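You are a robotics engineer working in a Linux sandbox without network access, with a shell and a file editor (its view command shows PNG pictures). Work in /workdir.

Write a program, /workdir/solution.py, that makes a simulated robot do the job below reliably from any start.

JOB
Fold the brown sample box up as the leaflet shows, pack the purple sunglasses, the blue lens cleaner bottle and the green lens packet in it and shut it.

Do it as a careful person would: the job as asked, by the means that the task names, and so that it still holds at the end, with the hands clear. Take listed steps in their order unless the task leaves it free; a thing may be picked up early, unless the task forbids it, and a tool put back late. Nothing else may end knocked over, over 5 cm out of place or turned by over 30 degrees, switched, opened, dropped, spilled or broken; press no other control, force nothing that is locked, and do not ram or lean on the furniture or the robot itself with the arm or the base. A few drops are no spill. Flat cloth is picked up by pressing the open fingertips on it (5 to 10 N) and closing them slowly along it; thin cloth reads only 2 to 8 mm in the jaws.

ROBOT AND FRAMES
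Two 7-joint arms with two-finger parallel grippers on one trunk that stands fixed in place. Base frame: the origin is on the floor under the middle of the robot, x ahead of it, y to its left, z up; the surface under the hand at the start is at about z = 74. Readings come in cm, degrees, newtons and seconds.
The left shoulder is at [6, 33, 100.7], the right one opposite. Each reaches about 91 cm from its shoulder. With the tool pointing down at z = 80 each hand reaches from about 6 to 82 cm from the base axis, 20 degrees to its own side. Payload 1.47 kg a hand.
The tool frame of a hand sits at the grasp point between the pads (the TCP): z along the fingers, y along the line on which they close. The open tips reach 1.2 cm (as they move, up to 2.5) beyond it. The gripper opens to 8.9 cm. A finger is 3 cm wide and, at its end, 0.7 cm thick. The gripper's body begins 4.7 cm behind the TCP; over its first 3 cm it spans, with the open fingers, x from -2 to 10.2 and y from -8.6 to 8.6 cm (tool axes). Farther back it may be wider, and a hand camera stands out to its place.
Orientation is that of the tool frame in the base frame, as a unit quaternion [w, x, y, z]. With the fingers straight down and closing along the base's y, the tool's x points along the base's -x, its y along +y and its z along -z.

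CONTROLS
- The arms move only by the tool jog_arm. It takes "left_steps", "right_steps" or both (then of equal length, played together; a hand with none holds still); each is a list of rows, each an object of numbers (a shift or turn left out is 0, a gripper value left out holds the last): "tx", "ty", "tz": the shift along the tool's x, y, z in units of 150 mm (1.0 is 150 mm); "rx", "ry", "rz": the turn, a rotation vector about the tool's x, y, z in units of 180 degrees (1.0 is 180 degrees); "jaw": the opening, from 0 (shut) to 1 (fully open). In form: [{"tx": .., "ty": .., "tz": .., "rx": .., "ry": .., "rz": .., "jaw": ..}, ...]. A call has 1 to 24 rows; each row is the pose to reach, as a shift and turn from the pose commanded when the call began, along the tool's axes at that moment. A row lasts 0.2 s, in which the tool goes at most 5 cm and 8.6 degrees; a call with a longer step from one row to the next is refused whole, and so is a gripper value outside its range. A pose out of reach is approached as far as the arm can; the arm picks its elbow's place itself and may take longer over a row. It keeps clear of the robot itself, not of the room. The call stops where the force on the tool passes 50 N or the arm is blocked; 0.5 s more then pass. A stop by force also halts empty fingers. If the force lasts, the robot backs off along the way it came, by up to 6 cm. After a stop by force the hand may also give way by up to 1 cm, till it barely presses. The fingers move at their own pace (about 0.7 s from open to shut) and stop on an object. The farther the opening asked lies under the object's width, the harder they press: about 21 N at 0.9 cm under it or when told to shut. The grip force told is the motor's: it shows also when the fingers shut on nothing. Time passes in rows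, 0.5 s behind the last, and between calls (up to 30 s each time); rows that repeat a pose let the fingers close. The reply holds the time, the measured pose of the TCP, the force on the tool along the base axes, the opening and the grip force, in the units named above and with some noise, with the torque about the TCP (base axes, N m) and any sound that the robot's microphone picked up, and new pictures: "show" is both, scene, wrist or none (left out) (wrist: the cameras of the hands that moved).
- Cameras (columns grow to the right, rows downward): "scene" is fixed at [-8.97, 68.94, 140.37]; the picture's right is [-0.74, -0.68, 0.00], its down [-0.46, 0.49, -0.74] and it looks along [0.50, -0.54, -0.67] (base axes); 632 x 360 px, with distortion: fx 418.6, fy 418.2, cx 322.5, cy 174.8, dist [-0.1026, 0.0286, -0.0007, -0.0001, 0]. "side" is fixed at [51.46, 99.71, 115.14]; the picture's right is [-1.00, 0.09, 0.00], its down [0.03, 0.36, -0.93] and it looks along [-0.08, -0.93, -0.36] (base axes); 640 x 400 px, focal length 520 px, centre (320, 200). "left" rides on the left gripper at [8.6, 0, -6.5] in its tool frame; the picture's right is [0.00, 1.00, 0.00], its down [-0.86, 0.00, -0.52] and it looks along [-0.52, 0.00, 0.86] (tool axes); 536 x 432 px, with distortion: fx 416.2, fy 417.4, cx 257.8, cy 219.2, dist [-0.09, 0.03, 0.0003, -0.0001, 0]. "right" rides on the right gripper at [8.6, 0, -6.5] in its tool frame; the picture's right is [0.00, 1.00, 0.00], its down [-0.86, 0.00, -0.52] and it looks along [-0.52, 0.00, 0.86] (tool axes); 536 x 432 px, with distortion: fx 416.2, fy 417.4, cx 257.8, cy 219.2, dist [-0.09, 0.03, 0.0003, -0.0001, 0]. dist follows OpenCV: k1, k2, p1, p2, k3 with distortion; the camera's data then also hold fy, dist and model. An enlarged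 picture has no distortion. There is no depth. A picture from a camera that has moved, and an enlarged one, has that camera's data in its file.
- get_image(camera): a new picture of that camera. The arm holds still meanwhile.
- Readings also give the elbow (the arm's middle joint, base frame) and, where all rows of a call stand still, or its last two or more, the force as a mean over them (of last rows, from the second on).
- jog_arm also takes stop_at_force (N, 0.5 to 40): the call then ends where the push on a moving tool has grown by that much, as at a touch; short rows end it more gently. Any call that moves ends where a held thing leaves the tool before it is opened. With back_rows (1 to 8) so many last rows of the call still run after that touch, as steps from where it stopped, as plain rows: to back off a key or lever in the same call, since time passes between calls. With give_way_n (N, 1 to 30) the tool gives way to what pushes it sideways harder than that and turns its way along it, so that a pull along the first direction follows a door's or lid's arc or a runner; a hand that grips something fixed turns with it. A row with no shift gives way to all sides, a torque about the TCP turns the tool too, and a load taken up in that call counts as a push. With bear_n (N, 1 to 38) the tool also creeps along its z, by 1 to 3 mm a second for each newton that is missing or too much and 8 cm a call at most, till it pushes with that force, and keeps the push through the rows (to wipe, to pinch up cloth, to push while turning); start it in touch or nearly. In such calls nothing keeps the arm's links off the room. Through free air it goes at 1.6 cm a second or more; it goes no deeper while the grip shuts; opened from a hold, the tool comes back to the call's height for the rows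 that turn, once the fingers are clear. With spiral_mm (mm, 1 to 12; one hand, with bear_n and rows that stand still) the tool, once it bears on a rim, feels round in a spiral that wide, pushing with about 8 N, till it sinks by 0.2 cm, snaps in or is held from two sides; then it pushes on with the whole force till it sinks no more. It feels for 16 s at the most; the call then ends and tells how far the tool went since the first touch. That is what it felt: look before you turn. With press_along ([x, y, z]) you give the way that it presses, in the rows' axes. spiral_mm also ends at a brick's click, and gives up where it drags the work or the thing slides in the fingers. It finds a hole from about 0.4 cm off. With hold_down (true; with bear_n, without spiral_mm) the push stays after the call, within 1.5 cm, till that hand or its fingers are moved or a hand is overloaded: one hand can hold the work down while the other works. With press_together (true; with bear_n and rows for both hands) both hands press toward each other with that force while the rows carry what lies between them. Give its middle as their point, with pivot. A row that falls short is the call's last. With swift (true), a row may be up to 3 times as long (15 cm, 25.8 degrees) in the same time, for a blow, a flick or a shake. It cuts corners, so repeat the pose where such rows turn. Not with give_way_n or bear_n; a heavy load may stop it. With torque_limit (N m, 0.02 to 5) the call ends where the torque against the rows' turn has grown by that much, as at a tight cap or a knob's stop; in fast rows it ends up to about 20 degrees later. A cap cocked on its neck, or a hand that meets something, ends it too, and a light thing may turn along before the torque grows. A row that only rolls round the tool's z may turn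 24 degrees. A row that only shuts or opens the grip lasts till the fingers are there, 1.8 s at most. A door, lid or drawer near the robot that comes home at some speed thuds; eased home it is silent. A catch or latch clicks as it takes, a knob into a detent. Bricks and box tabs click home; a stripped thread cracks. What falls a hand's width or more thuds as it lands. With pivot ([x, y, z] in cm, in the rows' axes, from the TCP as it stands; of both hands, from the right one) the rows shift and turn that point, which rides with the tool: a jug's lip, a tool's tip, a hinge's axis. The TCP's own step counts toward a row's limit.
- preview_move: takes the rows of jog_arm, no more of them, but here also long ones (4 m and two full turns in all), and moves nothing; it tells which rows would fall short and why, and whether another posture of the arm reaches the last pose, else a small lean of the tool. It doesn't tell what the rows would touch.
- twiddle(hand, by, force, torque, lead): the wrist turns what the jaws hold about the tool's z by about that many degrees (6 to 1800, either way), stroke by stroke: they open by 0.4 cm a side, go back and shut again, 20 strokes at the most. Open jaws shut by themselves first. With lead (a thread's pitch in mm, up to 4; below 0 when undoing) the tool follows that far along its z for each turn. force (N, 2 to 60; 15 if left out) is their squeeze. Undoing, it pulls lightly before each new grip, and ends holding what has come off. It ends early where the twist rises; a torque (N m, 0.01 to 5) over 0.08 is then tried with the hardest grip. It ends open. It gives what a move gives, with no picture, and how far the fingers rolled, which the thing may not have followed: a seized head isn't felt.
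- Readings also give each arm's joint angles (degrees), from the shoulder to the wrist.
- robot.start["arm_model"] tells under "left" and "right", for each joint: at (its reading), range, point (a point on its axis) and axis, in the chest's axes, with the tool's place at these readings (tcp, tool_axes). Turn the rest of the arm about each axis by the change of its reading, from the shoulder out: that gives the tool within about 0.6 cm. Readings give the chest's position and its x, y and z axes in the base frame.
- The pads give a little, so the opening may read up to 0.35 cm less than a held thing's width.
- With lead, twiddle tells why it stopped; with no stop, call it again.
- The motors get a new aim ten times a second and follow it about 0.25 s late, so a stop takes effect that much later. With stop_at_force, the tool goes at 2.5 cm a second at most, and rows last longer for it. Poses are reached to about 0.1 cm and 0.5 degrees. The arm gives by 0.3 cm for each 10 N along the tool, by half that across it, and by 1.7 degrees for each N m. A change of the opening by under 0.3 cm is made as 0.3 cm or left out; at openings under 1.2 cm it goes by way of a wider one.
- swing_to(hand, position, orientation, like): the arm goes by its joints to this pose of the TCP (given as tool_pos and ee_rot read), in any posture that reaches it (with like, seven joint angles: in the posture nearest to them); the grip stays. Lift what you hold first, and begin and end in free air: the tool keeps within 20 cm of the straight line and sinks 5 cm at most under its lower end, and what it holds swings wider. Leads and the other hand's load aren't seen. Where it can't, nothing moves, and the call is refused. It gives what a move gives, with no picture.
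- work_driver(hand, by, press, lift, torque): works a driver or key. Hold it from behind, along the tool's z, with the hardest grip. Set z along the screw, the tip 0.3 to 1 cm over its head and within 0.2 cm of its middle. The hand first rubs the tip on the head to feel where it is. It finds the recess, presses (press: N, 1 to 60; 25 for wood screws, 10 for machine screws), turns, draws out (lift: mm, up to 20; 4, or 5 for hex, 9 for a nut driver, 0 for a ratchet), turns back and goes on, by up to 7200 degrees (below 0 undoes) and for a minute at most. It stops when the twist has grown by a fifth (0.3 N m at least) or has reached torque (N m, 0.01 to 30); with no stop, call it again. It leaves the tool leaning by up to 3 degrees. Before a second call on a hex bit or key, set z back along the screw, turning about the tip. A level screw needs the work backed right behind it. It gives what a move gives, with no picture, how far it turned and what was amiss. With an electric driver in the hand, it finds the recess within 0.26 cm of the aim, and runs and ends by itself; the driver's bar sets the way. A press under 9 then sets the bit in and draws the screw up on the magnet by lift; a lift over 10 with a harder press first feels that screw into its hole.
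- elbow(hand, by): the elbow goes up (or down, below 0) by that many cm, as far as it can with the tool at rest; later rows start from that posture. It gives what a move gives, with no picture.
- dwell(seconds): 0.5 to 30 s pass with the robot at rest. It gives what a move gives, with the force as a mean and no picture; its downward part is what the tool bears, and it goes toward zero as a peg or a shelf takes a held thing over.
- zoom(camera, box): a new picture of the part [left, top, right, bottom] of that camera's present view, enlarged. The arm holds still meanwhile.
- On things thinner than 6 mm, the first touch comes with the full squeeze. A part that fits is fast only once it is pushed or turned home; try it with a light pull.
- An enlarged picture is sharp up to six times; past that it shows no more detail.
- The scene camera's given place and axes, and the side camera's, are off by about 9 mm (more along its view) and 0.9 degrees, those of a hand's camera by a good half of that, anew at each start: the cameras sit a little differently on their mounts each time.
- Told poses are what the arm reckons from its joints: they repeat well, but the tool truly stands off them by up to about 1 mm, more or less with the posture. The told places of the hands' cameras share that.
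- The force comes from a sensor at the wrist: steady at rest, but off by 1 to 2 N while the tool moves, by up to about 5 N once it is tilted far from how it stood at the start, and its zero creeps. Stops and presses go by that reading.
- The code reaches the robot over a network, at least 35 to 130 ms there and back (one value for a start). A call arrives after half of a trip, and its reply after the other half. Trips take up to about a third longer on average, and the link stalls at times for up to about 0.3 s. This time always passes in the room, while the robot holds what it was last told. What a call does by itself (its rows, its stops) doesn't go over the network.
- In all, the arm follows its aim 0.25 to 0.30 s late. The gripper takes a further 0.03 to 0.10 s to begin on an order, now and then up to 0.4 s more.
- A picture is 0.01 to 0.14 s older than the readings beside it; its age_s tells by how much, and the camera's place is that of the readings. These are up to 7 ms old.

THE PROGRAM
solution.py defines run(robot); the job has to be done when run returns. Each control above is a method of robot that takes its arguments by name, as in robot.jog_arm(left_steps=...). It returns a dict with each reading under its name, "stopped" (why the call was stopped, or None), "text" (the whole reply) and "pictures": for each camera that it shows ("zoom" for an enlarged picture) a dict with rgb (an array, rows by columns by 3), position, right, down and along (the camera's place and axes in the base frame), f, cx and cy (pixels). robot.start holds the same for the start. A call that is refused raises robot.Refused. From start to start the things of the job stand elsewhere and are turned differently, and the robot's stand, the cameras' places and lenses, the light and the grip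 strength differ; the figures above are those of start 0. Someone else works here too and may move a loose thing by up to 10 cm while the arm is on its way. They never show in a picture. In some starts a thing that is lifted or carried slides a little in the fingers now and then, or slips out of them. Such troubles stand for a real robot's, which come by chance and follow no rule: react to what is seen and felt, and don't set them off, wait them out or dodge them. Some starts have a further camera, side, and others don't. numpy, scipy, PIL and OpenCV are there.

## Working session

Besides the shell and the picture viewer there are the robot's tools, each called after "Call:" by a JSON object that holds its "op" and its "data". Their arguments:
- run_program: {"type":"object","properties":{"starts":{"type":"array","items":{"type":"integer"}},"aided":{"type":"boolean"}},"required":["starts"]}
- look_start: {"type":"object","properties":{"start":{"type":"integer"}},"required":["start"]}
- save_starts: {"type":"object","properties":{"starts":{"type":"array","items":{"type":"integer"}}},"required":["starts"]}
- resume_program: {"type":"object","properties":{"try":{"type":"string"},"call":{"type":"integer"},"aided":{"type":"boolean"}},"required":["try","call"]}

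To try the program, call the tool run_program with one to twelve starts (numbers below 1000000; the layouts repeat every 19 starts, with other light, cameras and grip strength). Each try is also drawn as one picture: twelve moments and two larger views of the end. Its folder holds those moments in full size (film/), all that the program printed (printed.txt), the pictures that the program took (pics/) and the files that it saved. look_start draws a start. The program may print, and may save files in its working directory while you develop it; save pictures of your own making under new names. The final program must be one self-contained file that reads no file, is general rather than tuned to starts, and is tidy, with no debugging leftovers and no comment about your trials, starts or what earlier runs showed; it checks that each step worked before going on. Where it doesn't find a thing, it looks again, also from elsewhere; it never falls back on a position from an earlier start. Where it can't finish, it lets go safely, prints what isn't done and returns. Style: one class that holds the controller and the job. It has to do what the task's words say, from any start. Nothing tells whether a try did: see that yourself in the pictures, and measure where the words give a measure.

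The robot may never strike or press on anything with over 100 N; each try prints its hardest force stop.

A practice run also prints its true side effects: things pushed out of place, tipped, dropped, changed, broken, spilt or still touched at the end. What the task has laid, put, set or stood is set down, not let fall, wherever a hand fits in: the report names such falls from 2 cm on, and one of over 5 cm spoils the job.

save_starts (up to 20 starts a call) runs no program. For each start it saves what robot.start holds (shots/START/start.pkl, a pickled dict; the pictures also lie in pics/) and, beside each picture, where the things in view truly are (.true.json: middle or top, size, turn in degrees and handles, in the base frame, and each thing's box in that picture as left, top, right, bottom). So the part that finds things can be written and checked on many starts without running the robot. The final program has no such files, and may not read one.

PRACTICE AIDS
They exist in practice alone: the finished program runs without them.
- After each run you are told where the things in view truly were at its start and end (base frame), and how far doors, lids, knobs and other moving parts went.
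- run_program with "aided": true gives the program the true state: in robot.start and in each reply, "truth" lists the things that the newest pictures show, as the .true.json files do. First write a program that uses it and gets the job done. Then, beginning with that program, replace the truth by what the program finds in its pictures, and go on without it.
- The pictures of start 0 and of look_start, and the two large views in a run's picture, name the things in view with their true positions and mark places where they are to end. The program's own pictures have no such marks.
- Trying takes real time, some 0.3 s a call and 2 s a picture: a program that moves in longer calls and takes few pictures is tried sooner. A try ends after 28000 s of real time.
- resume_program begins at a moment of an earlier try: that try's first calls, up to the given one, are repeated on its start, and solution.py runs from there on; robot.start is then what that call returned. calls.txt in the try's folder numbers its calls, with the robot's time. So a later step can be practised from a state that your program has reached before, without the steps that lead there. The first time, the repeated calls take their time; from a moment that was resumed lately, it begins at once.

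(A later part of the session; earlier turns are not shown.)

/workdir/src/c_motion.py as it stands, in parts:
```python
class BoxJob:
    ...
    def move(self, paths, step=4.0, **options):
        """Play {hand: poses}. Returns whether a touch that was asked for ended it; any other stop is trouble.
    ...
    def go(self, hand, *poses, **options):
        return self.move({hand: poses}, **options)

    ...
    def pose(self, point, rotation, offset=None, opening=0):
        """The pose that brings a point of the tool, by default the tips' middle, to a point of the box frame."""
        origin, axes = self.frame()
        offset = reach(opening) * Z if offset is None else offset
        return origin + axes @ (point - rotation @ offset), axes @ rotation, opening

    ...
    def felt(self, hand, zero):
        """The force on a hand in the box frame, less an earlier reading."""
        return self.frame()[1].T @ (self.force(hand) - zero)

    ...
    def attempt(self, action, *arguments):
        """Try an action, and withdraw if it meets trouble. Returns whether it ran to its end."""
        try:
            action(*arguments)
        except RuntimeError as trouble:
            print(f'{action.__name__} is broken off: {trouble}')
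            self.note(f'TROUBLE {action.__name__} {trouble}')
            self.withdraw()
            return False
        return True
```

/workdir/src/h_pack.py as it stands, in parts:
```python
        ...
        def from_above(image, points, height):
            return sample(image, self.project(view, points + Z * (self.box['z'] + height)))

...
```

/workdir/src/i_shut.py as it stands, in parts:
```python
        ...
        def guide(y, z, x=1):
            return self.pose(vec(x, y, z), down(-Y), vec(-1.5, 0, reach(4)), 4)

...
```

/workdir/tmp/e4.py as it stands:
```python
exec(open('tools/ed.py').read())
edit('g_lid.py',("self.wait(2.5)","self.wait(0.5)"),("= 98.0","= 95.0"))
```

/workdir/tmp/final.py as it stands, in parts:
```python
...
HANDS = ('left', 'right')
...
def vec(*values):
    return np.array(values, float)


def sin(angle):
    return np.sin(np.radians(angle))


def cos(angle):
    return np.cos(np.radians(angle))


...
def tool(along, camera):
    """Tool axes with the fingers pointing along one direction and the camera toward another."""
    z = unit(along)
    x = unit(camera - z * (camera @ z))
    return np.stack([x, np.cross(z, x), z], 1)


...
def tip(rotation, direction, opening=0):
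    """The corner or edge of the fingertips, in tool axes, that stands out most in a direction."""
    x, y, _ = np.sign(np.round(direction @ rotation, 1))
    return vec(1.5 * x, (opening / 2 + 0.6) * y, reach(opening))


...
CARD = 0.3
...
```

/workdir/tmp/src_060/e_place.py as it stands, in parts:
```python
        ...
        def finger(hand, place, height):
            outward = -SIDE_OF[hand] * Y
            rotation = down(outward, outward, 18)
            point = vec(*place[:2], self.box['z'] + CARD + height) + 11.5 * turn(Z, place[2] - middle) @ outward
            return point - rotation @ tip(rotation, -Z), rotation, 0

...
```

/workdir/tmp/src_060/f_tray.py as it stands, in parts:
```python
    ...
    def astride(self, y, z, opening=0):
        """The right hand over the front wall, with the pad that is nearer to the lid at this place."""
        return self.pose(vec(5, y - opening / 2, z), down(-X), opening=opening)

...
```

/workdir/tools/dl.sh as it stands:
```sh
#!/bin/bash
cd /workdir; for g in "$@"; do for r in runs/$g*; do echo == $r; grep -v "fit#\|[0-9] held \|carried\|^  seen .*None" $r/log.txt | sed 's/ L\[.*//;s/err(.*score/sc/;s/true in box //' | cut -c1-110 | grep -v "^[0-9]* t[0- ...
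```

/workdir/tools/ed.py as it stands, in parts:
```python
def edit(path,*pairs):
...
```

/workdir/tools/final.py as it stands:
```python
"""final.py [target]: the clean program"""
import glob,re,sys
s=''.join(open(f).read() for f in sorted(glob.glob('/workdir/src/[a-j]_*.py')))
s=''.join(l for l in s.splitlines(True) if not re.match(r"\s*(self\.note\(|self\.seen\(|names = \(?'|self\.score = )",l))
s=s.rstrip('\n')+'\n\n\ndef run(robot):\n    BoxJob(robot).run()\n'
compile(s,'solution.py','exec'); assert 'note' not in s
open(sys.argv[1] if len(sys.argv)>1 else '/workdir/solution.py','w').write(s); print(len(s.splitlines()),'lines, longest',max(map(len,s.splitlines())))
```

Call:
{"op": "resume_program", "data": {"try": "055_start31", "call": 276, "aided": true}}

```text
start 31: the program ran to its end; ended at 1013 s after 300 calls; force stops 0; side effects: sample lenses was dropped, not set down; green lens packet was let fall 7 cm into its place; picture: runs/069_start31/film.png
truly, at the start (base frame, cm): brown sample box middle [41.1, 20.2, 74.1], turned -124.0 degrees; purple sunglasses middle [45.7, -18.7, 76.3], turned -84.0 degrees; brown sample box inside top [41.2, 20.1, 74.3], turned -124.0 degrees; blue lens cleaner bottle middle [36.9, -14.9, 75.6], turned -81.0 degrees; green lens packet middle [37.6, -23.4, 75.4], turned -90.0 degrees; purple sunglasses outer arm middle [46.7, -18.9, 74.8], turned to 0.6 degrees (shut 0.0, open 86.0); goods tray middle [40.8, -19.1, 74.5], turned -85.0 degrees; brown sample box back wall middle [49.1, 14.8, 74.1], turned to -0.0 degrees (shut 90.0, open 0.0); brown sample box right side middle [34.7, 10.7, 74.1], turned to 0.0 degrees (shut 90.0, open 0.0); brown sample box front wall middle [33.0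, 25.6, 74.1], turned to -0.0 degrees (shut 90.0, open 0.0); brown sample box left side middle [47.4, 29.7, 74.1], turned to 0.0 degrees (shut 90.0, open 0.0); brown sample box right back ear middle [42.7, 5.4, 74.1], turned to 0.0 degrees (shut 90.0, open 0.0); brown sample box wall top middle [30.9, 27.1, 74.1], turned to -0.0 degrees (shut 90.0, open 0.0); brown sample box left back ear middle [55.4, 24.3, 74.1], turned to 0.0 degrees (shut 90.0, open 0.0); brown sample box right front ear middle [26.5, 16.3, 74.1], turned to -0.0 degrees (shut 90.0, open 0.0); brown sample box right lid wing middle [51.2, 1.0, 74.1], turned to 0.0 degrees (shut 90.0, open 0.0)
truly, at the end (base frame, cm): brown sample box middle [37.7, 12.0, 74.1], turned -91.0 degrees; purple sunglasses middle [35.2, 11.6, 76.3], turned -92.0 degrees; brown sample box inside top [37.9, 12.0, 74.3], turned -91.0 degrees; blue lens cleaner bottle middle [42.5, 14.3, 75.9], turned 129.0 degrees; green lens packet middle [41.2, 7.1, 75.2], turned 89.0 degrees; brown sample box left lid wing middle [38.4, 20.6, 76.8], turned to 93.4 degrees (shut 90.0, open 0.0); brown sample box right lid wing middle [38.0, 3.4, 76.8], turned to 91.5 degrees (shut 90.0, open 0.0); brown sample box left side middle [38.0, 21.1, 76.4], turned to 90.4 degrees (shut 90.0, open 0.0); brown sample box right side middle [37.5, 2.9, 76.4], turned to 89.6 degrees (shut 90.0, open 0.0); brown sample box left back ear middle [45.0, 18.4, 76.4], turned to 89.4 degrees (shut 90.0, open 0.0); brown sample box right back ear middle [44.7, 5.2, 76.4], turned to 89.4 degrees (shut 90.0, open 0.0); brown sample box lid middle [38.4, 12.0, 78.5], turned to 93.7 degrees (shut 90.0, open 0.0); brown sample box wall top middle [30.6,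 12.2, 78.7], turned to 87.5 degrees (shut 90.0, open 0.0); brown sample box back wall middle [45.3, 11.8, 76.4], turned to 87.3 degrees (shut 90.0, open 0.0); brown sample box lid flap middle [31.5, 12.2, 76.6], turned to 85.8 degrees (shut 90.0, open 0.0); brown sample box inner wall middle [31.0, 12.2, 76.5], turned to 91.6 degrees (shut 90.0, open 0.0)
truly, parts that move: purple sunglasses outer arm turns from 0 (shut) to 86 (open) degrees: 0.6 at the start, 0.1 to 3.5 on the way, 0.9 at the end; brown sample box back wall turns from 90 (shut) to 0 (open) degrees: -0 at the start, -0 to 90.7 on the way, 87.3 at the end; brown sample box right side turns from 90 (shut) to 0 (open) degrees: 0 at the start, 0 to 89.6 on the way, 89.6 at the end; brown sample box front wall turns from 90 (shut) to 0 (open) degrees: -0 at the start, -0 to 89.4 on the way, 89.3 at the end; brown sample box left side turns from 90 (shut) to 0 (open) degrees: 0 at the start, 0 to 90.4 on the way, 90.4 at the end; brown sample box right back ear turns from 90 (shut) to 0 (open) degrees: 0 at the start, 0 to 94.4 on the way, 89.4 at the end; brown sample box wall top turns from 90 (shut) to 0 (open) degrees: -0 at the start, -0 to 87.6 on the way, 87.5 at the end; brown sample box left back ear turns from 90 (shut) to 0 (open) degrees: 0 at the start, 0 to 92.6 on the way, 89.4 at the end
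transfer is broken off: the held thing left the tool
transfer is broken off: stopped in row 1 (right hand): the held thing left the tool; the commanded pose is now the measured one
transfer is broken off: the held thing left the tool
transfer is broken off: the grip missed
transfer is broken off: the held thing left the tool
```

```bash
cd /workdir && tools/dl.sh 068 069 | grep -v '!!\|^  File\|~~~\|^    \|gripped\|set down' | cut -c1-90
```

```text
== runs/068_start31
variant 0
  seen#2 sunglasses sc 0.87 0.13 [30.6  7.9  2.2] yaw 7 tilt 1
DROPPED sunglasses 0.8
13 t587 TROUBLE transfer the held thing left the tool
  seen#5 sunglasses sc 0.55 0.15 [ 8.7 -3.6  3.9] yaw 20 tilt 76
  seen#6 sunglasses sc 0.84 0.17 [ 8.7 -3.6  3.9] yaw 20 tilt 76
  seen#7 sunglasses sc 0.88 0.19 [ 8.7 -3.6  3.9] yaw 20 tilt 76
26 t601 TROUBLE transfer a finger came down on something
  seen#9 sunglasses sc 0.55 0.16 [ 8.7 -3.7  3.9] yaw 19 tilt 76
  seen#10 sunglasses sc 0.84 0.18 [ 8.7 -3.7  3.9] yaw 19 tilt 76
  seen#11 sunglasses sc 0.89 0.20 [ 8.7 -3.7  3.9] yaw 19 tilt 76
53 t630 carved [35.5  2.6 78.8] [ 0.3 -0.9  0.1]
  seen#24 sunglasses sc 0.88 0.12 [29.3  8.9  2.2] yaw -4 tilt 1
  seen#28 sunglasses sc 0.86 0.12 [-0.2 -2.6  2. ] yaw 1 tilt 1
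  seen#31 bottle sc 0.86 0.18 [26.9 -0.9  1.5] yaw 10 tilt 0
105 t716 TROUBLE transfer it was moved before the grip
  seen#36 bottle sc 0.85 0.17 [26.3  4.7  1.5] yaw 7 tilt 0
  seen#40 bottle sc 0.83 0.18 [-2.4  4.5  1.3] yaw -90 tilt 0
  seen#43 packet sc 0.85 0.32 [35.3  0.   1.3] yaw 1 tilt 0
  seen#47 packet sc 0.80 0.27 [4.8 3.4 1.1] yaw 0 tilt 0
  seen#49 sunglasses sc 0.86 0.12 [-0.3 -2.6  2. ] yaw 1 tilt 1
  seen#51 bottle sc 0.83 0.16 [-2.4  4.5  1.3] yaw -90 tilt 0
  seen#53 packet sc 0.79 0.27 [4.8 3.4 1.1] yaw 0 tilt 0
188 t840 released back=87 lid=94 flap=86 lw=93 rw=92
195 t854 lid tip [ 0.  -6.1  5.1]
DONE
214 t892 released back=87 lid=94 flap=85 lw=93 rw=92
221 t907 again back=87 lid=94 flap=85
== runs/069_start31
variant 1
  seen#2 sunglasses sc 0.87 0.13 [30.6  7.9  2.2] yaw 7 tilt 1
DROPPED sunglasses 0.2
13 t585 TROUBLE transfer the held thing left the tool
  seen#7 sunglasses sc 0.85 0.20 [30.1  2.6  4.3] yaw -22 tilt 85
33 t608 TROUBLE transfer stopped in row 1 (right hand): the held thing left the tool; the 
  seen#12 sunglasses sc 0.78 0.19 [30.1  2.3  3.5] yaw -22 tilt 80
  seen#16 sunglasses sc 0.69 0.16 [ 0.5 -2.3  2.2] yaw 0 tilt 83
  seen#19 bottle sc 0.86 0.18 [26.3 -2.   1.5] yaw 24 tilt 0
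DROPPED bottle 0.6
77 t673 TROUBLE transfer the held thing left the tool
  seen#24 bottle sc 0.69 0.22 [14.9  1.5  1.5] yaw 1 tilt 90
96 t697 TROUBLE transfer the grip missed
  seen#28 bottle sc 0.71 0.24 [15.4 -4.1  1.5] yaw -2 tilt 90
  seen#32 bottle sc 0.65 0.24 [-2.3  4.6  1.8] yaw -89 tilt 90
  seen#35 packet sc 0.86 0.32 [36.8 -1.5  1.3] yaw 14 tilt 0
DROPPED packet 0.92
138 t756 TROUBLE transfer the held thing left the tool
  seen#38 packet sc 0.78 0.38 [2.8 2.1 2.7] yaw 38 tilt 146
  seen#39 packet sc 0.77 0.37 [2.8 2.1 2.7] yaw 38 tilt 146
  seen#40 packet sc 0.88 0.41 [2.8 2.1 2.7] yaw 38 tilt 146
  seen#42 packet sc 0.76 0.37 [2.8 2.1 2.7] yaw 38 tilt 146
  seen#43 packet sc 0.88 0.41 [2.8 2.1 2.7] yaw 38 tilt 146
  seen#44 packet sc 0.76 0.37 [2.8 2.1 2.7] yaw 38 tilt 146
  seen#47 packet sc 0.88 0.41 [2.8 2.1 2.7] yaw 38 tilt 146
  seen#48 packet sc 0.76 0.37 [2.8 2.1 2.7] yaw 38 tilt 146
  seen#50 packet sc 0.75 0.37 [2.8 2.1 2.7] yaw 38 tilt 146
  seen#51 packet sc 0.88 0.41 [2.8 2.1 2.7] yaw 38 tilt 146
  seen#52 packet sc 0.76 0.37 [2.8 2.1 2.7] yaw 38 tilt 146
  seen#54 packet sc 0.75 0.37 [2.8 2.1 2.7] yaw 38 tilt 146
  seen#55 packet sc 0.88 0.41 [2.8 2.1 2.7] yaw 38 tilt 146
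  seen#56 packet sc 0.76 0.37 [2.8 2.1 2.7] yaw 38 tilt 146
197 t834 carved [40.2  9.6 77. ] [0.6 0.4 0.7]
  seen#69 packet sc 0.86 0.40 [36.6 -0.9  1.3] yaw 12 tilt 180
  seen#73 packet sc 0.76 0.34 [4.8 3.5 1.1] yaw 0 tilt 180
  seen#75 sunglasses sc 0.70 0.17 [ 0.5 -2.5  2.2] yaw -1 tilt 83
  seen#77 bottle sc 0.65 0.22 [-2.4  4.6  1.8] yaw 49 tilt 90
  seen#79 packet sc 0.77 0.34 [4.8 3.5 1.1] yaw 0 tilt 180
267 t946 released back=87 lid=94 flap=86 lw=94 rw=92
274 t961 lid tip [ 0.  -6.1  5.1]
DONE
293 t999 released back=87 lid=94 flap=86 lw=93 rw=92
300 t1013 again back=87 lid=94 flap=86
```

```bash
cd /workdir && python3 tools/final.py && awk 'length>125{print FILENAME": "$0}' src/[a-i]_*.py | grep -v "self.note" | sed 's/^src.//'
```

```text
1444 lines, longest 134
c_motion.py:         self.go(hand, *[(position + shift, None, None)] * 4, bear_n=force, hold_down=True, press_along=(-rotation[2]).tolist())
e_place.py:             self.move({hand: [finger(hand, place, felt[hand] - depth[hand]) for place in [path[0], *path[::2], path[-1] + lag]]
f_tray.py:         above, near, close, on = (self.pose(point + Z * (CARD + height), rotation, tip(rotation, -Z)) for height in (12, 5.5, 1, 0))
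f_tray.py:             self.go(hand, *[nose(9.12 + radius * cos(angle), level + 4.2 * sin(angle)) for angle in (0, 2, 5, 10, 15, 22, 30, 35)])
f_tray.py:             press, depth = np.interp(angle, [0, 10, 30, 60], [0.65, 0.8, 0.6, 0.3]) - gap, np.interp(angle, [15, 45], [0.75, 1.5])
f_tray.py:         return self.astride(y, 4.65 - radius * sin(angle) + 0.15 * cos(angle), min(7.55 + y + max(0.6 - angle / 100, 0), 4.2))
f_tray.py:             return self.astride(radius * sin(angle) - thickness * cos(angle) - 8, radius * cos(angle) + thickness * sin(angle) + 4.68)
f_tray.py:         self.go('right', *[self.astride(-4.1 - opening / 15, 5.45, opening) for opening in (0, 0.7, 1.4, 2.1, 2.8, 3.5, 4.2, 4.2)])
g_lid.py:         self.go('left', *map(under, np.linspace(93, 38, 6)), self.pose(vec(-18, 20, 9), level), self.pose(vec(-19, 12, 20), level))
g_lid.py:             return self.pose(point + inner * (max(opening - CARD, 0) / 2 - behind), tool(X * sin(30) - along * cos(30), -along),
g_lid.py:         self.go('left', *[around(88 - 53 * part, 88 + 50 * part) for part in (0.03, 0.08, 0.15, 0.3, 0.45, 0.6, 0.7, 0.8, 0.9, 1)])
h_pack.py:         plan = np.min([np.maximum(main_hull(from_above(own, patch, height) > 0.5), from_above(glare - 0.5, patch, height) + 0.5)
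h_pack.py:             _, inside, _, (j, i) = cv2.minMaxLoc(cv2.matchTemplate(plan, np.float32(shape / shape.sum()), cv2.TM_CCORR) - doubt)
i_shut.py:                 *[self.behind_lid(back, 0, distance, -5.5, 90, 62, 0) for back, distance in np.linspace((rest + 7, 7), (90, 8), 7)])
i_shut.py:         self.go('right', *[guide(*point) for point in ((-9.3, 6.6), (-8.4, 5.85), (-7.6, 5.2), (-6.8, 5.1), (-6.1, 5.1))], step=0.4)
```

```bash
cd /workdir && python3 - <<'E'
exec(open('tools/ed.py').read())
edit('c_motion.py',
("self.go(hand, *[(position + shift, None, None)] * 4, bear_n=force, hold_down=True, press_along=(-rotation[2]).tolist())",
 "self.go(hand, *[(position + shift, None, None)] * 4,\n                bear_n=force, hold_down=True, press_along=(-rotation[2]).tolist())"),
("        except RuntimeError as trouble:","        except (RuntimeError, ValueError) as trouble:"))
edit('e_place.py',
("""            self.move({hand: [finger(hand, place, felt[hand] - depth[hand]) for place in [path[0], *path[::2], path[-1] + lag]]
                       for hand in HANDS}, step=1.5)""",
"""            places = [path[0], *path[::2], path[-1] + lag]
            self.move({hand: [finger(hand, place, felt[hand] - depth[hand]) for place in places] for hand in HANDS}, step=1.5)"""))
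edit('f_tray.py',
("tip(rotation, -Z)) for height in (12, 5.5, 1, 0))","tip(rotation, -Z))\n                                  for height in (12, 5.5, 1, 0))"),
("level + 4.2 * sin(angle)) for angle in","level + 4.2 * sin(angle))\n                            for angle in"),
("            press, depth = np.interp(angle, [0, 10, 30, 60], [0.65, 0.8, 0.6, 0.3]) - gap, np.interp(angle, [15, 45], [0.75, 1.5])",
 "            press = np.interp(angle, [0, 10, 30, 60], [0.65, 0.8, 0.6, 0.3]) - gap\n            depth = np.interp(angle, [15, 45], [0.75, 1.5])"),
("        return self.astride(y, 4.65 - radius * sin(angle) + 0.15 * cos(angle), min(7.55 + y + max(0.6 - angle / 100, 0), 4.2))",
 "        z = 4.65 - radius * sin(angle) + 0.15 * cos(angle)\n        return self.astride(y, z, min(7.55 + y + max(0.6 - angle / 100, 0), 4.2))"),
("thickness * cos(angle) - 8, radius","thickness * cos(angle) - 8,\n                                radius"),
("5.45, opening) for opening in","5.45, opening)\n                           for opening in"))
edit('g_lid.py',
("np.linspace(93, 38, 6)), self.pose","np.linspace(93, 38, 6)),\n                self.pose"),
("""            return self.pose(point + inner * (max(opening - CARD, 0) / 2 - behind), tool(X * sin(30) - along * cos(30), -along),
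                             vec(1.5""","""            return self.pose(point + inner * (max(opening - CARD, 0) / 2 - behind),
                             tool(X * sin(30) - along * cos(30), -along), vec(1.5"""),
("88 + 50 * part) for part in","88 + 50 * part)\n                          for part in"))
edit('h_pack.py',
("""> 0.5), from_above(glare - 0.5, patch, height) + 0.5)
                       for height in good.heights], 0)""","""> 0.5),
                                  from_above(glare - 0.5, patch, height) + 0.5) for height in good.heights], 0)"""),
("""            _, inside, _, (j, i) = cv2.minMaxLoc(cv2.matchTemplate(plan, np.float32(shape / shape.sum()), cv2.TM_CCORR) - doubt)
            return inside, yaw""","""            filled = cv2.matchTemplate(plan, np.float32(shape / shape.sum()), cv2.TM_CCORR)
            _, best, _, (j, i) = cv2.minMaxLoc(filled - doubt)
            return best, yaw"""))
edit('i_shut.py',
("-5.5, 90, 62, 0) for back, distance in","-5.5, 90, 62, 0)\n                  for back, distance in"),
("*[guide(*point) for point in ((-9.3, 6.6), (-8.4, 5.85), (-7.6, 5.2), (-6.8, 5.1), (-6.1, 5.1))], step=0.4)",
 "guide(-9.3, 6.6), guide(-8.4, 5.85), guide(-7.6, 5.2), guide(-6.8, 5.1), guide(-6.1, 5.1), step=0.4)"))
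E
python3 tools/final.py && awk 'length>125' solution.py; python3 - <<'E'
import ast,re,collections
s=open('/workdir/solution.py').read(); t=ast.parse(s); c=collections.Counter(re.findall(r'\w+',s))
print([n.name for n in ast.walk(t) if isinstance(n,ast.FunctionDef) and c[n.name]<2])
for f in ast.walk(t):
    if isinstance(f,ast.FunctionDef):
        st={n.id for n in ast.walk(f) if isinstance(n,ast.Name) and isinstance(n.ctx,ast.Store)}
        ld={n.id for n in ast.walk(f) if isinstance(n,ast.Name) and isinstance(n.ctx,ast.Load)}
        u=(st|{x.arg for x in f.args.args}-{'self'})-ld-{'_'}
        if u: print(f.name,u)
print(re.findall(r'truth|open\(|self\.score|self\.seen|names\)',s))
E
sed -n '/def take(self/,/def pack_goods/p' solution.py
```

```text
1455 lines, longest 126
            self.move({hand: [finger(hand, place, felt[hand] - depth[hand]) for place in places] for hand in HANDS}, step=1.5)
['__init__']
['names)', 'names)', 'names)']
    def take(self, good, place, floor=0):
        """Grip one of the goods lightly, just over the table or a higher floor. Returns the fingertips' height."""
        self.go('right', *[self.over(good, place, floor + height, good.width + 1.1) for height in (14, 5.7)])
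        level = self.touch('right', self.over(good, place, floor - 0.6, good.width + 1.1)) + floor - 0.6
        if level > floor + 1.1:
            raise RuntimeError('a finger came down on something')
        self.go('right', self.over(good, place, level + 0.3))
        for squeeze in np.arange(0.5, good.width - 1.3, 0.35):
            self.go('right', (None, None, good.width - squeeze))
            if self.grip() > 7:
                break
        if self.grip() < 7 or self.opening('right') > good.width + 0.5:
            raise RuntimeError('the grip missed')
        return level + 0.3

    def set_down(self, good, place, level):
        """Lower what is held until it rests. Returns whether that was at about the expected level."""
        short = self.touch('right', self.over(good, place, level - 1))
        return short < 2.3

    def release(self, good):
        self.carrying = False
        self.go('right', (None, None, good.width + 0.8))
        self.lift('right', by=self.box['z'] + 19 - self.measured('right')[0][2])

    def transfer(self, good, middle, start, end):
        """Carry one of the goods round the lid and over the side wall, and set it down; back again if it does not fit."""
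        level, onward = self.take(good, start), self.frame()[1] @ Y
        found = self.find(self.look('right'), good, middle)
        if found and abs((found[0] - middle) @ self.aim['right'][1][:, 0]) > 1.6:
            raise RuntimeError('it was moved before the grip')
        self.carrying = True
        beside = start + onward * ((end - start) @ onward) + Z * (end - start)
        route = [self.over(good, place, 10) for place in (*np.linspace(start, beside, 3), end)]
        self.go('right', self.over(good, start, level + 0.5), *route, step=3)
        if self.grip() > 3 and not (self.stands('left') and self.set_down(good, end, level - 0.2)):
            self.go('right', *route[::-1], step=3)
            self.set_down(good, start, level)
        self.release(good)

    def retrieve(self, good, home, way):
        """Take one of the goods that has come to lean on something back to where it first lay, to lie flat there."""
        middle, _ = self.carve(good, [self.look_out(place) for place in LOOKOUTS])
        middle, along = self.carve(good, [self.look_at(middle, turn(Z, angle) @ X) for angle in (-110, -35, 40, 115)])
        grip, sign, way = max(map(abs, good.grips)), easy_way(along), way * easy_way(way)
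        point = middle + grip * along
        start, end = vec(*point[:2], azimuth(sign * along)), vec(*(home + sign * grip * way)[:2], azimuth(way))
        self.swing('right', self.over(good, start, 17))
        level = self.take(good, start, max(point[2] - self.box['z'] - 1.5, 0))
        self.carrying = True
        self.go('right', self.over(good, start, level + 4), step=2)
        self.confirm('left')
        self.go('right', self.over(good, start, level + 12), self.over(good, end, level + 12), step=3)
        self.set_down(good, end, 0)
        self.release(good)

    def fetch_box(self):
        """Slide the box back to the packing place by its front wall."""
        hand, wall, place = 'left' if self.box['y'] > 12 else 'right', vec(0, -7.08, 3.2), self.packing_place()
        self.stand_off(OTHER[hand], max((self.box['y'] - place[1]) * SIDE_OF[OTHER[hand]], 0))
        self.pinch(hand, wall, down(SIDE_OF[hand] * X), 3)
        self.slide(hand, wall, down(SIDE_OF[hand] * X), place)
        self.let_go(hand, 3)

    def watch_box(self):
        """With the left hand out of the way, make sure that the box stands at the packing place."""
        for _ in range(5):
            miss = vec(self.box['x'], self.box['y'], self.box['yaw']) - self.packing_place()
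            if np.linalg.norm(miss * (1, 1, 0.25)) > 2:
                self.attempt(self.fetch_box)
            else:
                self.stand_off('left')
                if self.stands('left'):
                    return
            self.inspect()
        raise RuntimeError('the box could not be kept within reach')

    def pack(self, name, packed=False):
        """Bring one of the goods to its place; it may stay elsewhere in the box if the fingers cannot get at it there.

        Returns whether it had to be moved.
        """
        good, failures = GOODS[name], []
        for attempt in range(8):
            self.watch_box()
            found = self.locate(name, self.seat(good) if packed or attempt else None)
            if not found:
                if name not in self.homes:
                    raise RuntimeError(f'the {name} could not be found')
                self.attempt(self.retrieve, good, *self.homes[name])
                failures = []
                continue
            middle, along, view = found
            self.homes.setdefault(name, (middle, along))
            if self.misplacement(good, middle, along) < 0.7 + 0.07 * attempt + 0.2 * packed:
                return attempt > 0
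            failed_here = sum(np.linalg.norm(middle - place) < 0.6 for place in failures)
            if failed_here > 1 and self.inside(good, middle, along):
                return False
            if failed_here % 2:
                done = self.attempt(self.retrieve, good, *self.homes[name])
            else:
                done = self.attempt(self.transfer, good, middle, *self.plan_grip(good, middle, along, view))
            failures = [] if done else failures + [middle]
        raise RuntimeError(f'the {name} could not be put into the box')

    def pack_goods(self):
```

```bash
cd /workdir && cp solution.py tmp/solution_070.py && md5sum solution.py
```

```text
5ea6aa19578e18fd88a0cf2c61e2c67c  solution.py
```

Call:
{"op": "run_program", "data": {"starts": [110,111,112,113,114,115,116,117,118,119,120,121], "aided": false}}

```text
start 110: the program ran to its end; ended at 686 s after 367 calls; force stops 0; side effects: none; picture: runs/070_start110/film.png
truly, at the start (base frame, cm): brown sample box middle [51.9, 15.2, 74.1], turned -76.0 degrees; purple sunglasses middle [59.2, -17.8, 76.3], turned -118.0 degrees; brown sample box inside top [52.0, 15.3, 74.3], turned -76.0 degrees; blue lens cleaner bottle middle [53.9, -9.8, 75.6], turned -114.0 degrees; green lens packet middle [49.9, -17.3, 75.4], turned -123.0 degrees; goods tray middle [54.8, -15.4, 74.5], turned -118.0 degrees; purple sunglasses inner arm middle [60.2, -17.9, 75.2], turned to -0.0 degrees (shut 0.0, open 86.0); purple sunglasses outer arm middle [59.9, -18.5, 74.8], turned to 0.6 degrees (shut 0.0, open 86.0); brown sample box right front ear middle [45.0, 1.8, 74.1], turned to -0.0 degrees (shut 90.0, open 0.0); brown sample box left front ear middle [39.5, 23.9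, 74.1], turned to -0.0 degrees (shut 90.0, open 0.0); brown sample box left side middle [49.1, 26.3, 74.1], turned to 0.0 degrees (shut 90.0, open 0.0); brown sample box front wall middle [42.5, 12.9, 74.1], turned to -0.0 degrees (shut 90.0, open 0.0); brown sample box right side middle [54.6, 4.1, 74.1], turned to 0.0 degrees (shut 90.0, open 0.0); brown sample box wall top middle [40.0, 12.3, 74.1], turned to -0.0 degrees (shut 90.0, open 0.0); brown sample box inner wall middle [37.5, 11.7, 74.1], turned to 0.0 degrees (shut 90.0, open 0.0); brown sample box left back ear middle [58.5, 28.6, 74.1], turned to 0.0 degrees (shut 90.0, open 0.0)
truly, at the end (base frame, cm): brown sample box middle [38.9, 11.9, 74.1], turned -90.0 degrees; purple sunglasses middle [36.2, 12.0, 76.1], turned -89.0 degrees; brown sample box inside top [39.1, 11.9, 74.3], turned -90.0 degrees; blue lens cleaner bottle middle [43.4, 14.4, 75.4], turned 180.0 degrees; green lens packet middle [42.4, 7.2, 75.2], turned -90.0 degrees; brown sample box right lid wing middle [39.3, 3.3, 76.6], turned to 94.3 degrees (shut 90.0, open 0.0); brown sample box left lid wing middle [39.4, 20.5, 76.6], turned to 93.4 degrees (shut 90.0, open 0.0); brown sample box right side middle [38.9, 2.8, 76.4], turned to 90.4 degrees (shut 90.0, open 0.0); brown sample box left side middle [38.9, 21.0, 76.4], turned to 90.3 degrees (shut 90.0, open 0.0); brown sample box right back ear middle [45.9, 5.3, 76.4], turned to 90.8 degrees (shut 90.0, open 0.0); brown sample box left back ear middle [45.9, 18.5, 76.4], turned to 90.8 degrees (shut 90.0, open 0.0); brown sample box lid middle [39.6, 11.9, 78.3], turned to 95.1 degrees (shut 90.0, open 0.0); brown sample box right front ear middle [31.8, 5.7, 76.4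], turned to 89.6 degrees (shut 90.0, open 0.0); brown sample box left front ear middle [31.8, 18.2, 76.4], turned to 89.6 degrees (shut 90.0, open 0.0); brown sample box wall top middle [31.8, 11.9, 78.7], turned to 90.5 degrees (shut 90.0, open 0.0); brown sample box back wall middle [46.4, 11.9, 76.4], turned to 87.5 degrees (shut 90.0, open 0.0)
truly, parts that move: purple sunglasses inner arm turns from 0 (shut) to 86 (open) degrees: -0 at the start, -0 to 0.1 on the way, -0 at the end; purple sunglasses outer arm turns from 0 (shut) to 86 (open) degrees: 0.6 at the start, 0.3 to 1 on the way, 0.7 at the end; brown sample box right front ear turns from 90 (shut) to 0 (open) degrees: -0 at the start, -45.4 to 142.7 on the way, 89.6 at the end; brown sample box left front ear turns from 90 (shut) to 0 (open) degrees: -0 at the start, -42.9 to 140.4 on the way, 89.6 at the end; brown sample box left side turns from 90 (shut) to 0 (open) degrees: 0 at the start, 0 to 150.3 on the way, 90.3 at the end; brown sample box front wall turns from 90 (shut) to 0 (open) degrees: -0 at the start, -0 to 90.9 on the way, 89.3 at the end; brown sample box right side turns from 90 (shut) to 0 (open) degrees: 0 at the start, 0 to 150.9 on the way, 90.4 at the end; brown sample box wall top turns from 90 (shut) to 0 (open) degrees: -0 at the start, -0 to 98.2 on the way, 90.5 at the end
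The box is folded, packed and shut.

start 111: the program ran to its end; ended at 703 s after 370 calls; force stops 0; side effects: none; picture: runs/070_start111/film.png
truly, at the start (base frame, cm): brown sample box middle [38.4, 17.4, 74.1], turned -69.0 degrees; purple sunglasses middle [40.3, -10.9, 76.3], turned -65.0 degrees; brown sample box inside top [38.6, 17.5, 74.3], turned -69.0 degrees; blue lens cleaner bottle middle [30.8, -10.2, 75.6], turned -62.0 degrees; green lens packet middle [34.3, -17.9, 75.4], turned -71.0 degrees; brown sample box back wall middle [47.4, 20.9, 74.1], turned to -0.0 degrees (shut 90.0, open 0.0); brown sample box left back ear middle [43.2, 31.5, 74.1], turned to 0.0 degrees (shut 90.0, open 0.0); brown sample box lid middle [55.9, 24.3, 74.1], turned to 0.0 degrees (shut 90.0, open 0.0); brown sample box left side middle [34.3, 28.1, 74.1], turned to 0.0 degrees (shut 90.0, open 0.0); brown sample box right back ear middle [51.5, 10.3, 74.1], turned to 0.0 degrees (shut 90.0, open 0.0); brown sample box left lid wing middle [52.4, 34.1, 74.1], turned to 0.0 degrees (shut 90.0, open 0.0); brown sample box right side middle [42.6, 6.8, 74.1], turned to 0.0 degrees (shut 90.0, open 0.0); brown sample box right lid wing middle [60.0, 14.7, 74.1], turned to 0.0 degrees (shut 90.0, open 0.0); brown sample box front wall middle [29.4, 13.9, 74.1], turned to -0.0 degrees (shut 90.0, open 0.0); brown sample box lid flap middle [64.1, 27.4, 74.1], turned to 0.0 degrees (shut 90.0, open 0.0); brown sample box left front ear middle [25.0, 24.4, 74.1], turned to -0.0 degrees (shut 90.0, open 0.0)
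truly, at the end (base frame, cm): brown sample box middle [37.5, 14.4, 74.1], turned -90.0 degrees; purple sunglasses middle [34.7, 14.5, 76.1], turned -88.0 degrees; brown sample box inside top [37.7, 14.4, 74.3], turned -90.0 degrees; blue lens cleaner bottle middle [41.9, 17.2, 75.4], turned -179.0 degrees; green lens packet middle [40.9, 9.9, 75.2], turned -90.0 degrees; brown sample box right lid wing middle [38.0, 5.8, 76.7], turned to 93.6 degrees (shut 90.0, open 0.0); brown sample box left lid wing middle [38.0, 23.0, 76.7], turned to 95.2 degrees (shut 90.0, open 0.0); brown sample box right side middle [37.5, 5.3, 76.4], turned to 90.4 degrees (shut 90.0, open 0.0); brown sample box left side middle [37.5, 23.6, 76.4], turned to 89.5 degrees (shut 90.0, open 0.0); brown sample box right back ear middle [44.6, 7.8, 76.4], turned to 89.8 degrees (shut 90.0, open 0.0); brown sample box left back ear middle [44.6, 21.0, 76.4], turned to 89.7 degrees (shut 90.0, open 0.0); brown sample box lid middle [38.2, 14.4, 78.4], turned to 94.8 degrees (shut 90.0, open 0.0); brown sample box left front ear middle [30.4, 20.7, 76.4], turned to 89.6 degrees (shut 90.0, open 0.0); brown sample box right front ear middle [30.4, 8.1, 76.4], turned to 89.6 degrees (shut 90.0, open 0.0); brown sample box wall top middle [30.4, 14.4, 78.7], turned to 89.5 degrees (shut 90.0, open 0.0); brown sample box back wall middle [45.0, 14.4, 76.4], turned to 87.4 degrees (shut 90.0, open 0.0)
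truly, parts that move: brown sample box back wall turns from 90 (shut) to 0 (open) degrees: -0 at the start, -1.4 to 90.7 on the way, 87.4 at the end; brown sample box left back ear turns from 90 (shut) to 0 (open) degrees: 0 at the start, -41.6 to 159.8 on the way, 89.7 at the end; brown sample box lid turns from 90 (shut) to 0 (open) degrees: 0 at the start, -0.5 to 94.8 on the way, 94.8 at the end; brown sample box left side turns from 90 (shut) to 0 (open) degrees: 0 at the start, 0 to 149.9 on the way, 89.5 at the end; brown sample box right back ear turns from 90 (shut) to 0 (open) degrees: 0 at the start, -56.6 to 158.2 on the way, 89.8 at the end; brown sample box left lid wing turns from 90 (shut) to 0 (open) degrees: 0 at the start, 0 to 172 on the way, 95.2 at the end; brown sample box right side turns from 90 (shut) to 0 (open) degrees: 0 at the start, 0 to 154 on the way, 90.4 at the end; brown sample box right lid wing turns from 90 (shut) to 0 (open) degrees: 0 at the start, 0 to 172 on the way, 93.6 at the end
The box is folded, packed and shut.

start 112: the program ran to its end; ended at 782 s after 393 calls; force stops 1, the hardest at 50 N; side effects: none; picture: runs/070_start112/film.png
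truly, at the start (base frame, cm): brown sample box middle [39.2, 11.7, 74.1], turned -99.0 degrees; purple sunglasses middle [53.2, -22.5, 76.3], turned -145.0 degrees; brown sample box inside top [39.4, 11.6, 74.3], turned -99.0 degrees; blue lens cleaner bottle middle [52.1, -13.0, 75.6], turned -141.0 degrees; green lens packet middle [45.2, -17.8, 75.4], turned -150.0 degrees; brown sample box back wall middle [48.8, 10.2, 74.1], turned to -0.0 degrees (shut 90.0, open 0.0); brown sample box left back ear middle [50.4, 21.5, 74.1], turned to 0.0 degrees (shut 90.0, open 0.0); brown sample box left side middle [40.9, 23.0, 74.1], turned to 0.0 degrees (shut 90.0, open 0.0); brown sample box lid middle [57.8, 8.9, 74.1], turned to 0.0 degrees (shut 90.0, open 0.0); brown sample box right back ear middle [47.0, -1.0, 74.1], turned to 0.0 degrees (shut 90.0, open 0.0); brown sample box right side middle [37.5, 0.4, 74.1], turned to 0.0 degrees (shut 90.0, open 0.0); brown sample box front wall middle [29.6, 13.1, 74.1], turned to -0.0 degrees (shut 90.0, open 0.0); brown sample box left lid wing middle [59.6, 19.1, 74.1], turned to 0.0 degrees (shut 90.0, open 0.0); brown sample box wall top middle [27.1, 13.5, 74.1], turned to -0.0 degrees (shut 90.0, open 0.0); brown sample box left front ear middle [31.1, 24.4, 74.1], turned to -0.0 degrees (shut 90.0, open 0.0); brown sample box right lid wing middle [56.6, -1.5, 74.1], turned to 0.0 degrees (shut 90.0, open 0.0)
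truly, at the end (base frame, cm): brown sample box middle [37.4, 12.1, 74.1], turned -90.0 degrees; purple sunglasses middle [34.7, 12.4, 76.1], turned 89.0 degrees; brown sample box inside top [37.5, 12.1, 74.3], turned -90.0 degrees; blue lens cleaner bottle middle [41.6, 14.6, 75.4], turned -180.0 degrees; green lens packet middle [40.8, 7.4, 75.2], turned -89.0 degrees; brown sample box right lid wing middle [37.8, 3.5, 76.8], turned to 94.2 degrees (shut 90.0, open 0.0); brown sample box left lid wing middle [37.8, 20.6, 76.8], turned to 94.4 degrees (shut 90.0, open 0.0); brown sample box right side middle [37.4, 2.9, 76.4], turned to 89.5 degrees (shut 90.0, open 0.0); brown sample box left side middle [37.3, 21.2, 76.4], turned to 89.5 degrees (shut 90.0, open 0.0); brown sample box right back ear middle [44.4, 5.5, 76.4], turned to 91.4 degrees (shut 90.0, open 0.0); brown sample box left back ear middle [44.3, 18.7, 76.4], turned to 91.4 degrees (shut 90.0, open 0.0); brown sample box lid middle [38.0, 12.1, 78.5], turned to 94.0 degrees (shut 90.0, open 0.0); brown sample box right front ear middle [30.3, 5.7, 76.4], turned to 89.6 degrees (shut 90.0, open 0.0); brown sample box left front ear middle [30.2, 18.4, 76.4], turned to 89.6 degrees (shut 90.0, open 0.0); brown sample box wall top middle [30.2, 12.0, 78.7], turned to 90.4 degrees (shut 90.0, open 0.0); brown sample box back wall middle [44.9, 12.1, 76.4], turned to 87.5 degrees (shut 90.0, open 0.0)
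truly, parts that move: brown sample box back wall turns from 90 (shut) to 0 (open) degrees: -0 at the start, -1.4 to 90.7 on the way, 87.5 at the end; brown sample box left back ear turns from 90 (shut) to 0 (open) degrees: 0 at the start, -48.5 to 159.7 on the way, 91.4 at the end; brown sample box left side turns from 90 (shut) to 0 (open) degrees: 0 at the start, 0 to 151.7 on the way, 89.5 at the end; brown sample box lid turns from 90 (shut) to 0 (open) degrees: 0 at the start, -0.5 to 94 on the way, 94 at the end; brown sample box right back ear turns from 90 (shut) to 0 (open) degrees: 0 at the start, -54.5 to 158.1 on the way, 91.4 at the end; brown sample box right side turns from 90 (shut) to 0 (open) degrees: 0 at the start, 0 to 153.4 on the way, 89.5 at the end; brown sample box front wall turns from 90 (shut) to 0 (open) degrees: -0 at the start, -0 to 90.8 on the way, 89.3 at the end; brown sample box left lid wing turns from 90 (shut) to 0 (open) degrees: 0 at the start, 0 to 172 on the way, 94.4 at the end
lock_front is broken off: stopped in row 2 (left hand): the force on the tool passed its limit at 50 N (the readings are from after the stop); the commanded pose is now the measured one
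The box is folded, packed and shut.

start 113: the program ran to its end; ended at 802 s after 405 calls; force stops 0; side effects: none; picture: runs/070_start113/film.png
truly, at the start (base frame, cm): brown sample box middle [51.7, 7.4, 74.1], turned -17.0 degrees; purple sunglasses middle [50.9, -22.2, 76.3], turned -53.0 degrees; brown sample box inside top [51.7, 7.5, 74.3], turned -17.0 degrees; blue lens cleaner bottle middle [41.4, -23.5, 75.6], turned -50.0 degrees; green lens packet middle [46.4, -30.4, 75.4], turned -59.0 degrees; brown sample box left side middle [40.8, 10.8, 74.1], turned to 0.0 degrees (shut 90.0, open 0.0); brown sample box front wall middle [48.8, -1.9, 74.1], turned to -0.0 degrees (shut 90.0, open 0.0); brown sample box left front ear middle [37.8, 1.3, 74.1], turned to -0.0 degrees (shut 90.0, open 0.0); brown sample box wall top middle [48.0, -4.3, 74.1], turned to -0.0 degrees (shut 90.0, open 0.0); goods tray middle [46.9, -25.1, 74.5], turned -54.0 degrees; brown sample box back wall middle [54.6, 16.6, 74.1], turned to -0.0 degrees (shut 90.0, open 0.0); brown sample box left back ear middle [43.7, 19.9, 74.1], turned to 0.0 degrees (shut 90.0, open 0.0); brown sample box inner wall middle [47.2, -6.8, 74.1], turned to 0.0 degrees (shut 90.0, open 0.0); purple sunglasses inner arm middle [51.5, -21.3, 75.2], turned to -0.0 degrees (shut 0.0, open 86.0); purple sunglasses outer arm middle [51.9, -21.9, 74.8], turned to 0.6 degrees (shut 0.0, open 86.0); brown sample box right side middle [62.6, 4.0, 74.1], turned to 0.0 degrees (shut 90.0, open 0.0)
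truly, at the end (base frame, cm): brown sample box middle [37.6, 11.8, 74.1], turned -90.0 degrees; purple sunglasses middle [34.8, 12.0, 76.1], turned -90.0 degrees; brown sample box inside top [37.8, 11.8, 74.3], turned -90.0 degrees; blue lens cleaner bottle middle [41.9, 14.7, 75.4], turned -180.0 degrees; green lens packet middle [40.7, 7.1, 75.2], turned -90.0 degrees; brown sample box left lid wing middle [38.0, 20.3, 76.9], turned to 96.9 degrees (shut 90.0, open 0.0); brown sample box right lid wing middle [38.1, 3.3, 76.9], turned to 95.8 degrees (shut 90.0, open 0.0); brown sample box left side middle [37.6, 21.0, 76.4], turned to 89.5 degrees (shut 90.0, open 0.0); brown sample box right side middle [37.6, 2.7, 76.4], turned to 89.9 degrees (shut 90.0, open 0.0); brown sample box left back ear middle [44.7, 18.5, 76.4], turned to 90.3 degrees (shut 90.0, open 0.0); brown sample box right back ear middle [44.7, 5.2, 76.4], turned to 90.5 degrees (shut 90.0, open 0.0); brown sample box lid middle [38.3, 11.8, 78.6], turned to 92.9 degrees (shut 90.0, open 0.0); brown sample box left front ear middle [30.5, 18.1, 76.4], turned to 89.6 degrees (shut 90.0, open 0.0); brown sample box right front ear middle [30.5, 5.5, 76.4], turned to 89.6 degrees (shut 90.0, open 0.0); brown sample box wall top middle [30.5, 11.8, 78.6], turned to 90.9 degrees (shut 90.0, open 0.0); brown sample box back wall middle [45.1, 11.8, 76.4], turned to 87.3 degrees (shut 90.0, open 0.0)
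truly, parts that move: brown sample box left side turns from 90 (shut) to 0 (open) degrees: 0 at the start, 0 to 149.7 on the way, 89.5 at the end; brown sample box front wall turns from 90 (shut) to 0 (open) degrees: -0 at the start, -0 to 91.7 on the way, 89.3 at the end; brown sample box left front ear turns from 90 (shut) to 0 (open) degrees: -0 at the start, -40.6 to 139.7 on the way, 89.6 at the end; brown sample box wall top turns from 90 (shut) to 0 (open) degrees: -0 at the start, -0 to 98.2 on the way, 90.9 at the end; brown sample box back wall turns from 90 (shut) to 0 (open) degrees: -0 at the start, -1.4 to 90.7 on the way, 87.3 at the end; brown sample box left back ear turns from 90 (shut) to 0 (open) degrees: 0 at the start, -40.5 to 159.4 on the way, 90.3 at the end; brown sample box inner wall turns from 90 (shut) to 0 (open) degrees: 0 at the start, 0 to 109.8 on the way, 88.2 at the end; purple sunglasses inner arm turns from 0 (shut) to 86 (open) degrees: -0 at the start, -0 to 0.1 on the way, -0 at the end
The box is folded, packed and shut.

start 114: the program ran to its end; ended at 180 s after 100 calls; force stops 0; side effects: none; picture: runs/070_start114/film.png
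truly, at the start (base frame, cm): brown sample box middle [40.6, 20.2, 74.1], turned 11.0 degrees; purple sunglasses middle [34.0, -14.5, 76.3], turned 34.0 degrees; brown sample box inside top [40.5, 20.3, 74.3], turned 11.0 degrees; blue lens cleaner bottle middle [34.9, -24.1, 75.6], turned 38.0 degrees; green lens packet middle [42.0, -19.4, 75.4], turned 29.0 degrees; goods tray middle [36.7, -18.7, 74.5], turned 34.0 degrees; purple sunglasses inner arm middle [33.2, -13.9, 75.2], turned to -0.0 degrees (shut 0.0, open 86.0); purple sunglasses outer arm middle [33.7, -13.6, 74.8], turned to 0.6 degrees (shut 0.0, open 86.0); brown sample box front wall middle [42.4, 10.7, 74.1], turned to -0.0 degrees (shut 90.0, open 0.0); brown sample box wall top middle [42.9, 8.1, 74.1], turned to -0.0 degrees (shut 90.0, open 0.0); brown sample box inner wall middle [43.4, 5.6, 74.1], turned to 0.0 degrees (shut 90.0, open 0.0); brown sample box right front ear middle [53.7, 12.6, 74.1], turned to -0.0 degrees (shut 90.0, open 0.0); brown sample box right side middle [51.8, 22.4, 74.1], turned to 0.0 degrees (shut 90.0, open 0.0); brown sample box left front ear middle [31.3, 8.2, 74.1], turned to -0.0 degrees (shut 90.0, open 0.0); brown sample box left side middle [29.4, 18.0, 74.1], turned to 0.0 degrees (shut 90.0, open 0.0); brown sample box back wall middle [38.7, 29.7, 74.1], turned to -0.0 degrees (shut 90.0, open 0.0)
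truly, at the end (base frame, cm): brown sample box middle [37.6, 15.2, 74.2], turned -83.0 degrees; purple sunglasses middle [34.0, -14.5, 76.3], turned 34.0 degrees; brown sample box inside top [37.8, 15.2, 74.3], turned -83.0 degrees; blue lens cleaner bottle middle [34.9, -24.1, 75.6], turned 38.0 degrees; green lens packet middle [42.0, -19.4, 75.4], turned 29.0 degrees; brown sample box left side middle [36.3, 26.5, 74.2], turned to -0.0 degrees (shut 90.0, open 0.0); brown sample box right side middle [38.9, 3.9, 74.2], turned to -0.0 degrees (shut 90.0, open 0.0); brown sample box right front ear middle [29.1, 2.7, 74.2], turned to 0.1 degrees (shut 90.0, open 0.0); brown sample box left back ear middle [45.8, 27.6, 74.2], turned to 0.1 degrees (shut 90.0, open 0.0); brown sample box left front ear middle [26.4, 25.4, 74.2], turned to 0.1 degrees (shut 90.0, open 0.0); brown sample box right back ear middle [48.5, 5.0, 74.2], turned to 0.1 degrees (shut 90.0, open 0.0); brown sample box front wall middle [28.0, 14.1, 74.2], turned to 0.0 degrees (shut 90.0, open 0.0); purple sunglasses inner arm middle [33.2, -13.9, 75.2], turned to -0.0 degrees (shut 0.0, open 86.0); purple sunglasses outer arm middle [33.7, -13.6, 74.8], turned to 0.6 degrees (shut 0.0, open 86.0); brown sample box wall top middle [25.4, 13.8, 74.2], turned to 0.1 degrees (shut 90.0, open 0.0); brown sample box back wall middle [47.2, 16.3, 74.2], turned to -0.0 degrees (shut 90.0, open 0.0)
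truly, parts that move: purple sunglasses inner arm turns from 0 (shut) to 86 (open) degrees: -0 at the start, -0 to -0 on the way, -0 at the end; purple sunglasses outer arm turns from 0 (shut) to 86 (open) degrees: 0.6 at the start, 0.6 to 0.6 on the way, 0.6 at the end; brown sample box front wall turns from 90 (shut) to 0 (open) degrees: -0 at the start, -0 to -0 on the way, 0 at the end; brown sample box wall top turns from 90 (shut) to 0 (open) degrees: -0 at the start, -0 to 0.1 on the way, 0.1 at the end; brown sample box inner wall turns from 90 (shut) to 0 (open) degrees: 0 at the start, 0 to 0 on the way, 0 at the end; brown sample box right front ear turns from 90 (shut) to 0 (open) degrees: -0 at the start, -0 to 0.1 on the way, 0.1 at the end; brown sample box right side turns from 90 (shut) to 0 (open) degrees: 0 at the start, 0 to 0 on the way, -0 at the end; brown sample box left front ear turns from 90 (shut) to 0 (open) degrees: -0 at the start, -0 to 0.1 on the way, 0.1 at the end
lay_out is broken off: the flat box could not be laid out for folding
Not done: laying the flat box out; folding the side walls and their ears; locking the front wall; folding the back wall and the lid; packing the sunglasses, the bottle and the packet; shutting the lid

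start 115: the program ran to its end; ended at 738 s after 371 calls; force stops 0; side effects: none; picture: runs/070_start115/film.png
truly, at the start (base frame, cm): brown sample box middle [52.1, 23.2, 74.1], turned -51.0 degrees; purple sunglasses middle [53.1, -16.9, 76.3], turned -165.0 degrees; brown sample box inside top [52.3, 23.3, 74.3], turned -51.0 degrees; blue lens cleaner bottle middle [55.4, -7.7, 75.6], turned -162.0 degrees; green lens packet middle [47.2, -9.7, 75.4], turned -171.0 degrees; brown sample box left side middle [44.9, 32.0, 74.1], turned to 0.0 degrees (shut 90.0, open 0.0); brown sample box left front ear middle [37.2, 25.7, 74.1], turned to -0.0 degrees (shut 90.0, open 0.0); brown sample box front wall middle [44.7, 17.0, 74.1], turned to -0.0 degrees (shut 90.0, open 0.0); goods tray middle [51.9, -12.2, 74.5], turned -166.0 degrees; brown sample box wall top middle [42.7, 15.4, 74.1], turned to -0.0 degrees (shut 90.0, open 0.0); purple sunglasses inner arm middle [53.7, -17.8, 75.2], turned to -0.0 degrees (shut 0.0, open 86.0); purple sunglasses outer arm middle [53.0, -18.0, 74.8], turned to 0.6 degrees (shut 0.0, open 86.0); brown sample box inner wall middle [40.7, 13.8, 74.1], turned to 0.0 degrees (shut 90.0, open 0.0); brown sample box left back ear middle [52.3, 38.1, 74.1], turned to 0.0 degrees (shut 90.0, open 0.0); brown sample box back wall middle [59.6, 29.3, 74.1], turned to -0.0 degrees (shut 90.0, open 0.0); brown sample box right side middle [59.4, 14.3, 74.1], turned to 0.0 degrees (shut 90.0, open 0.0)
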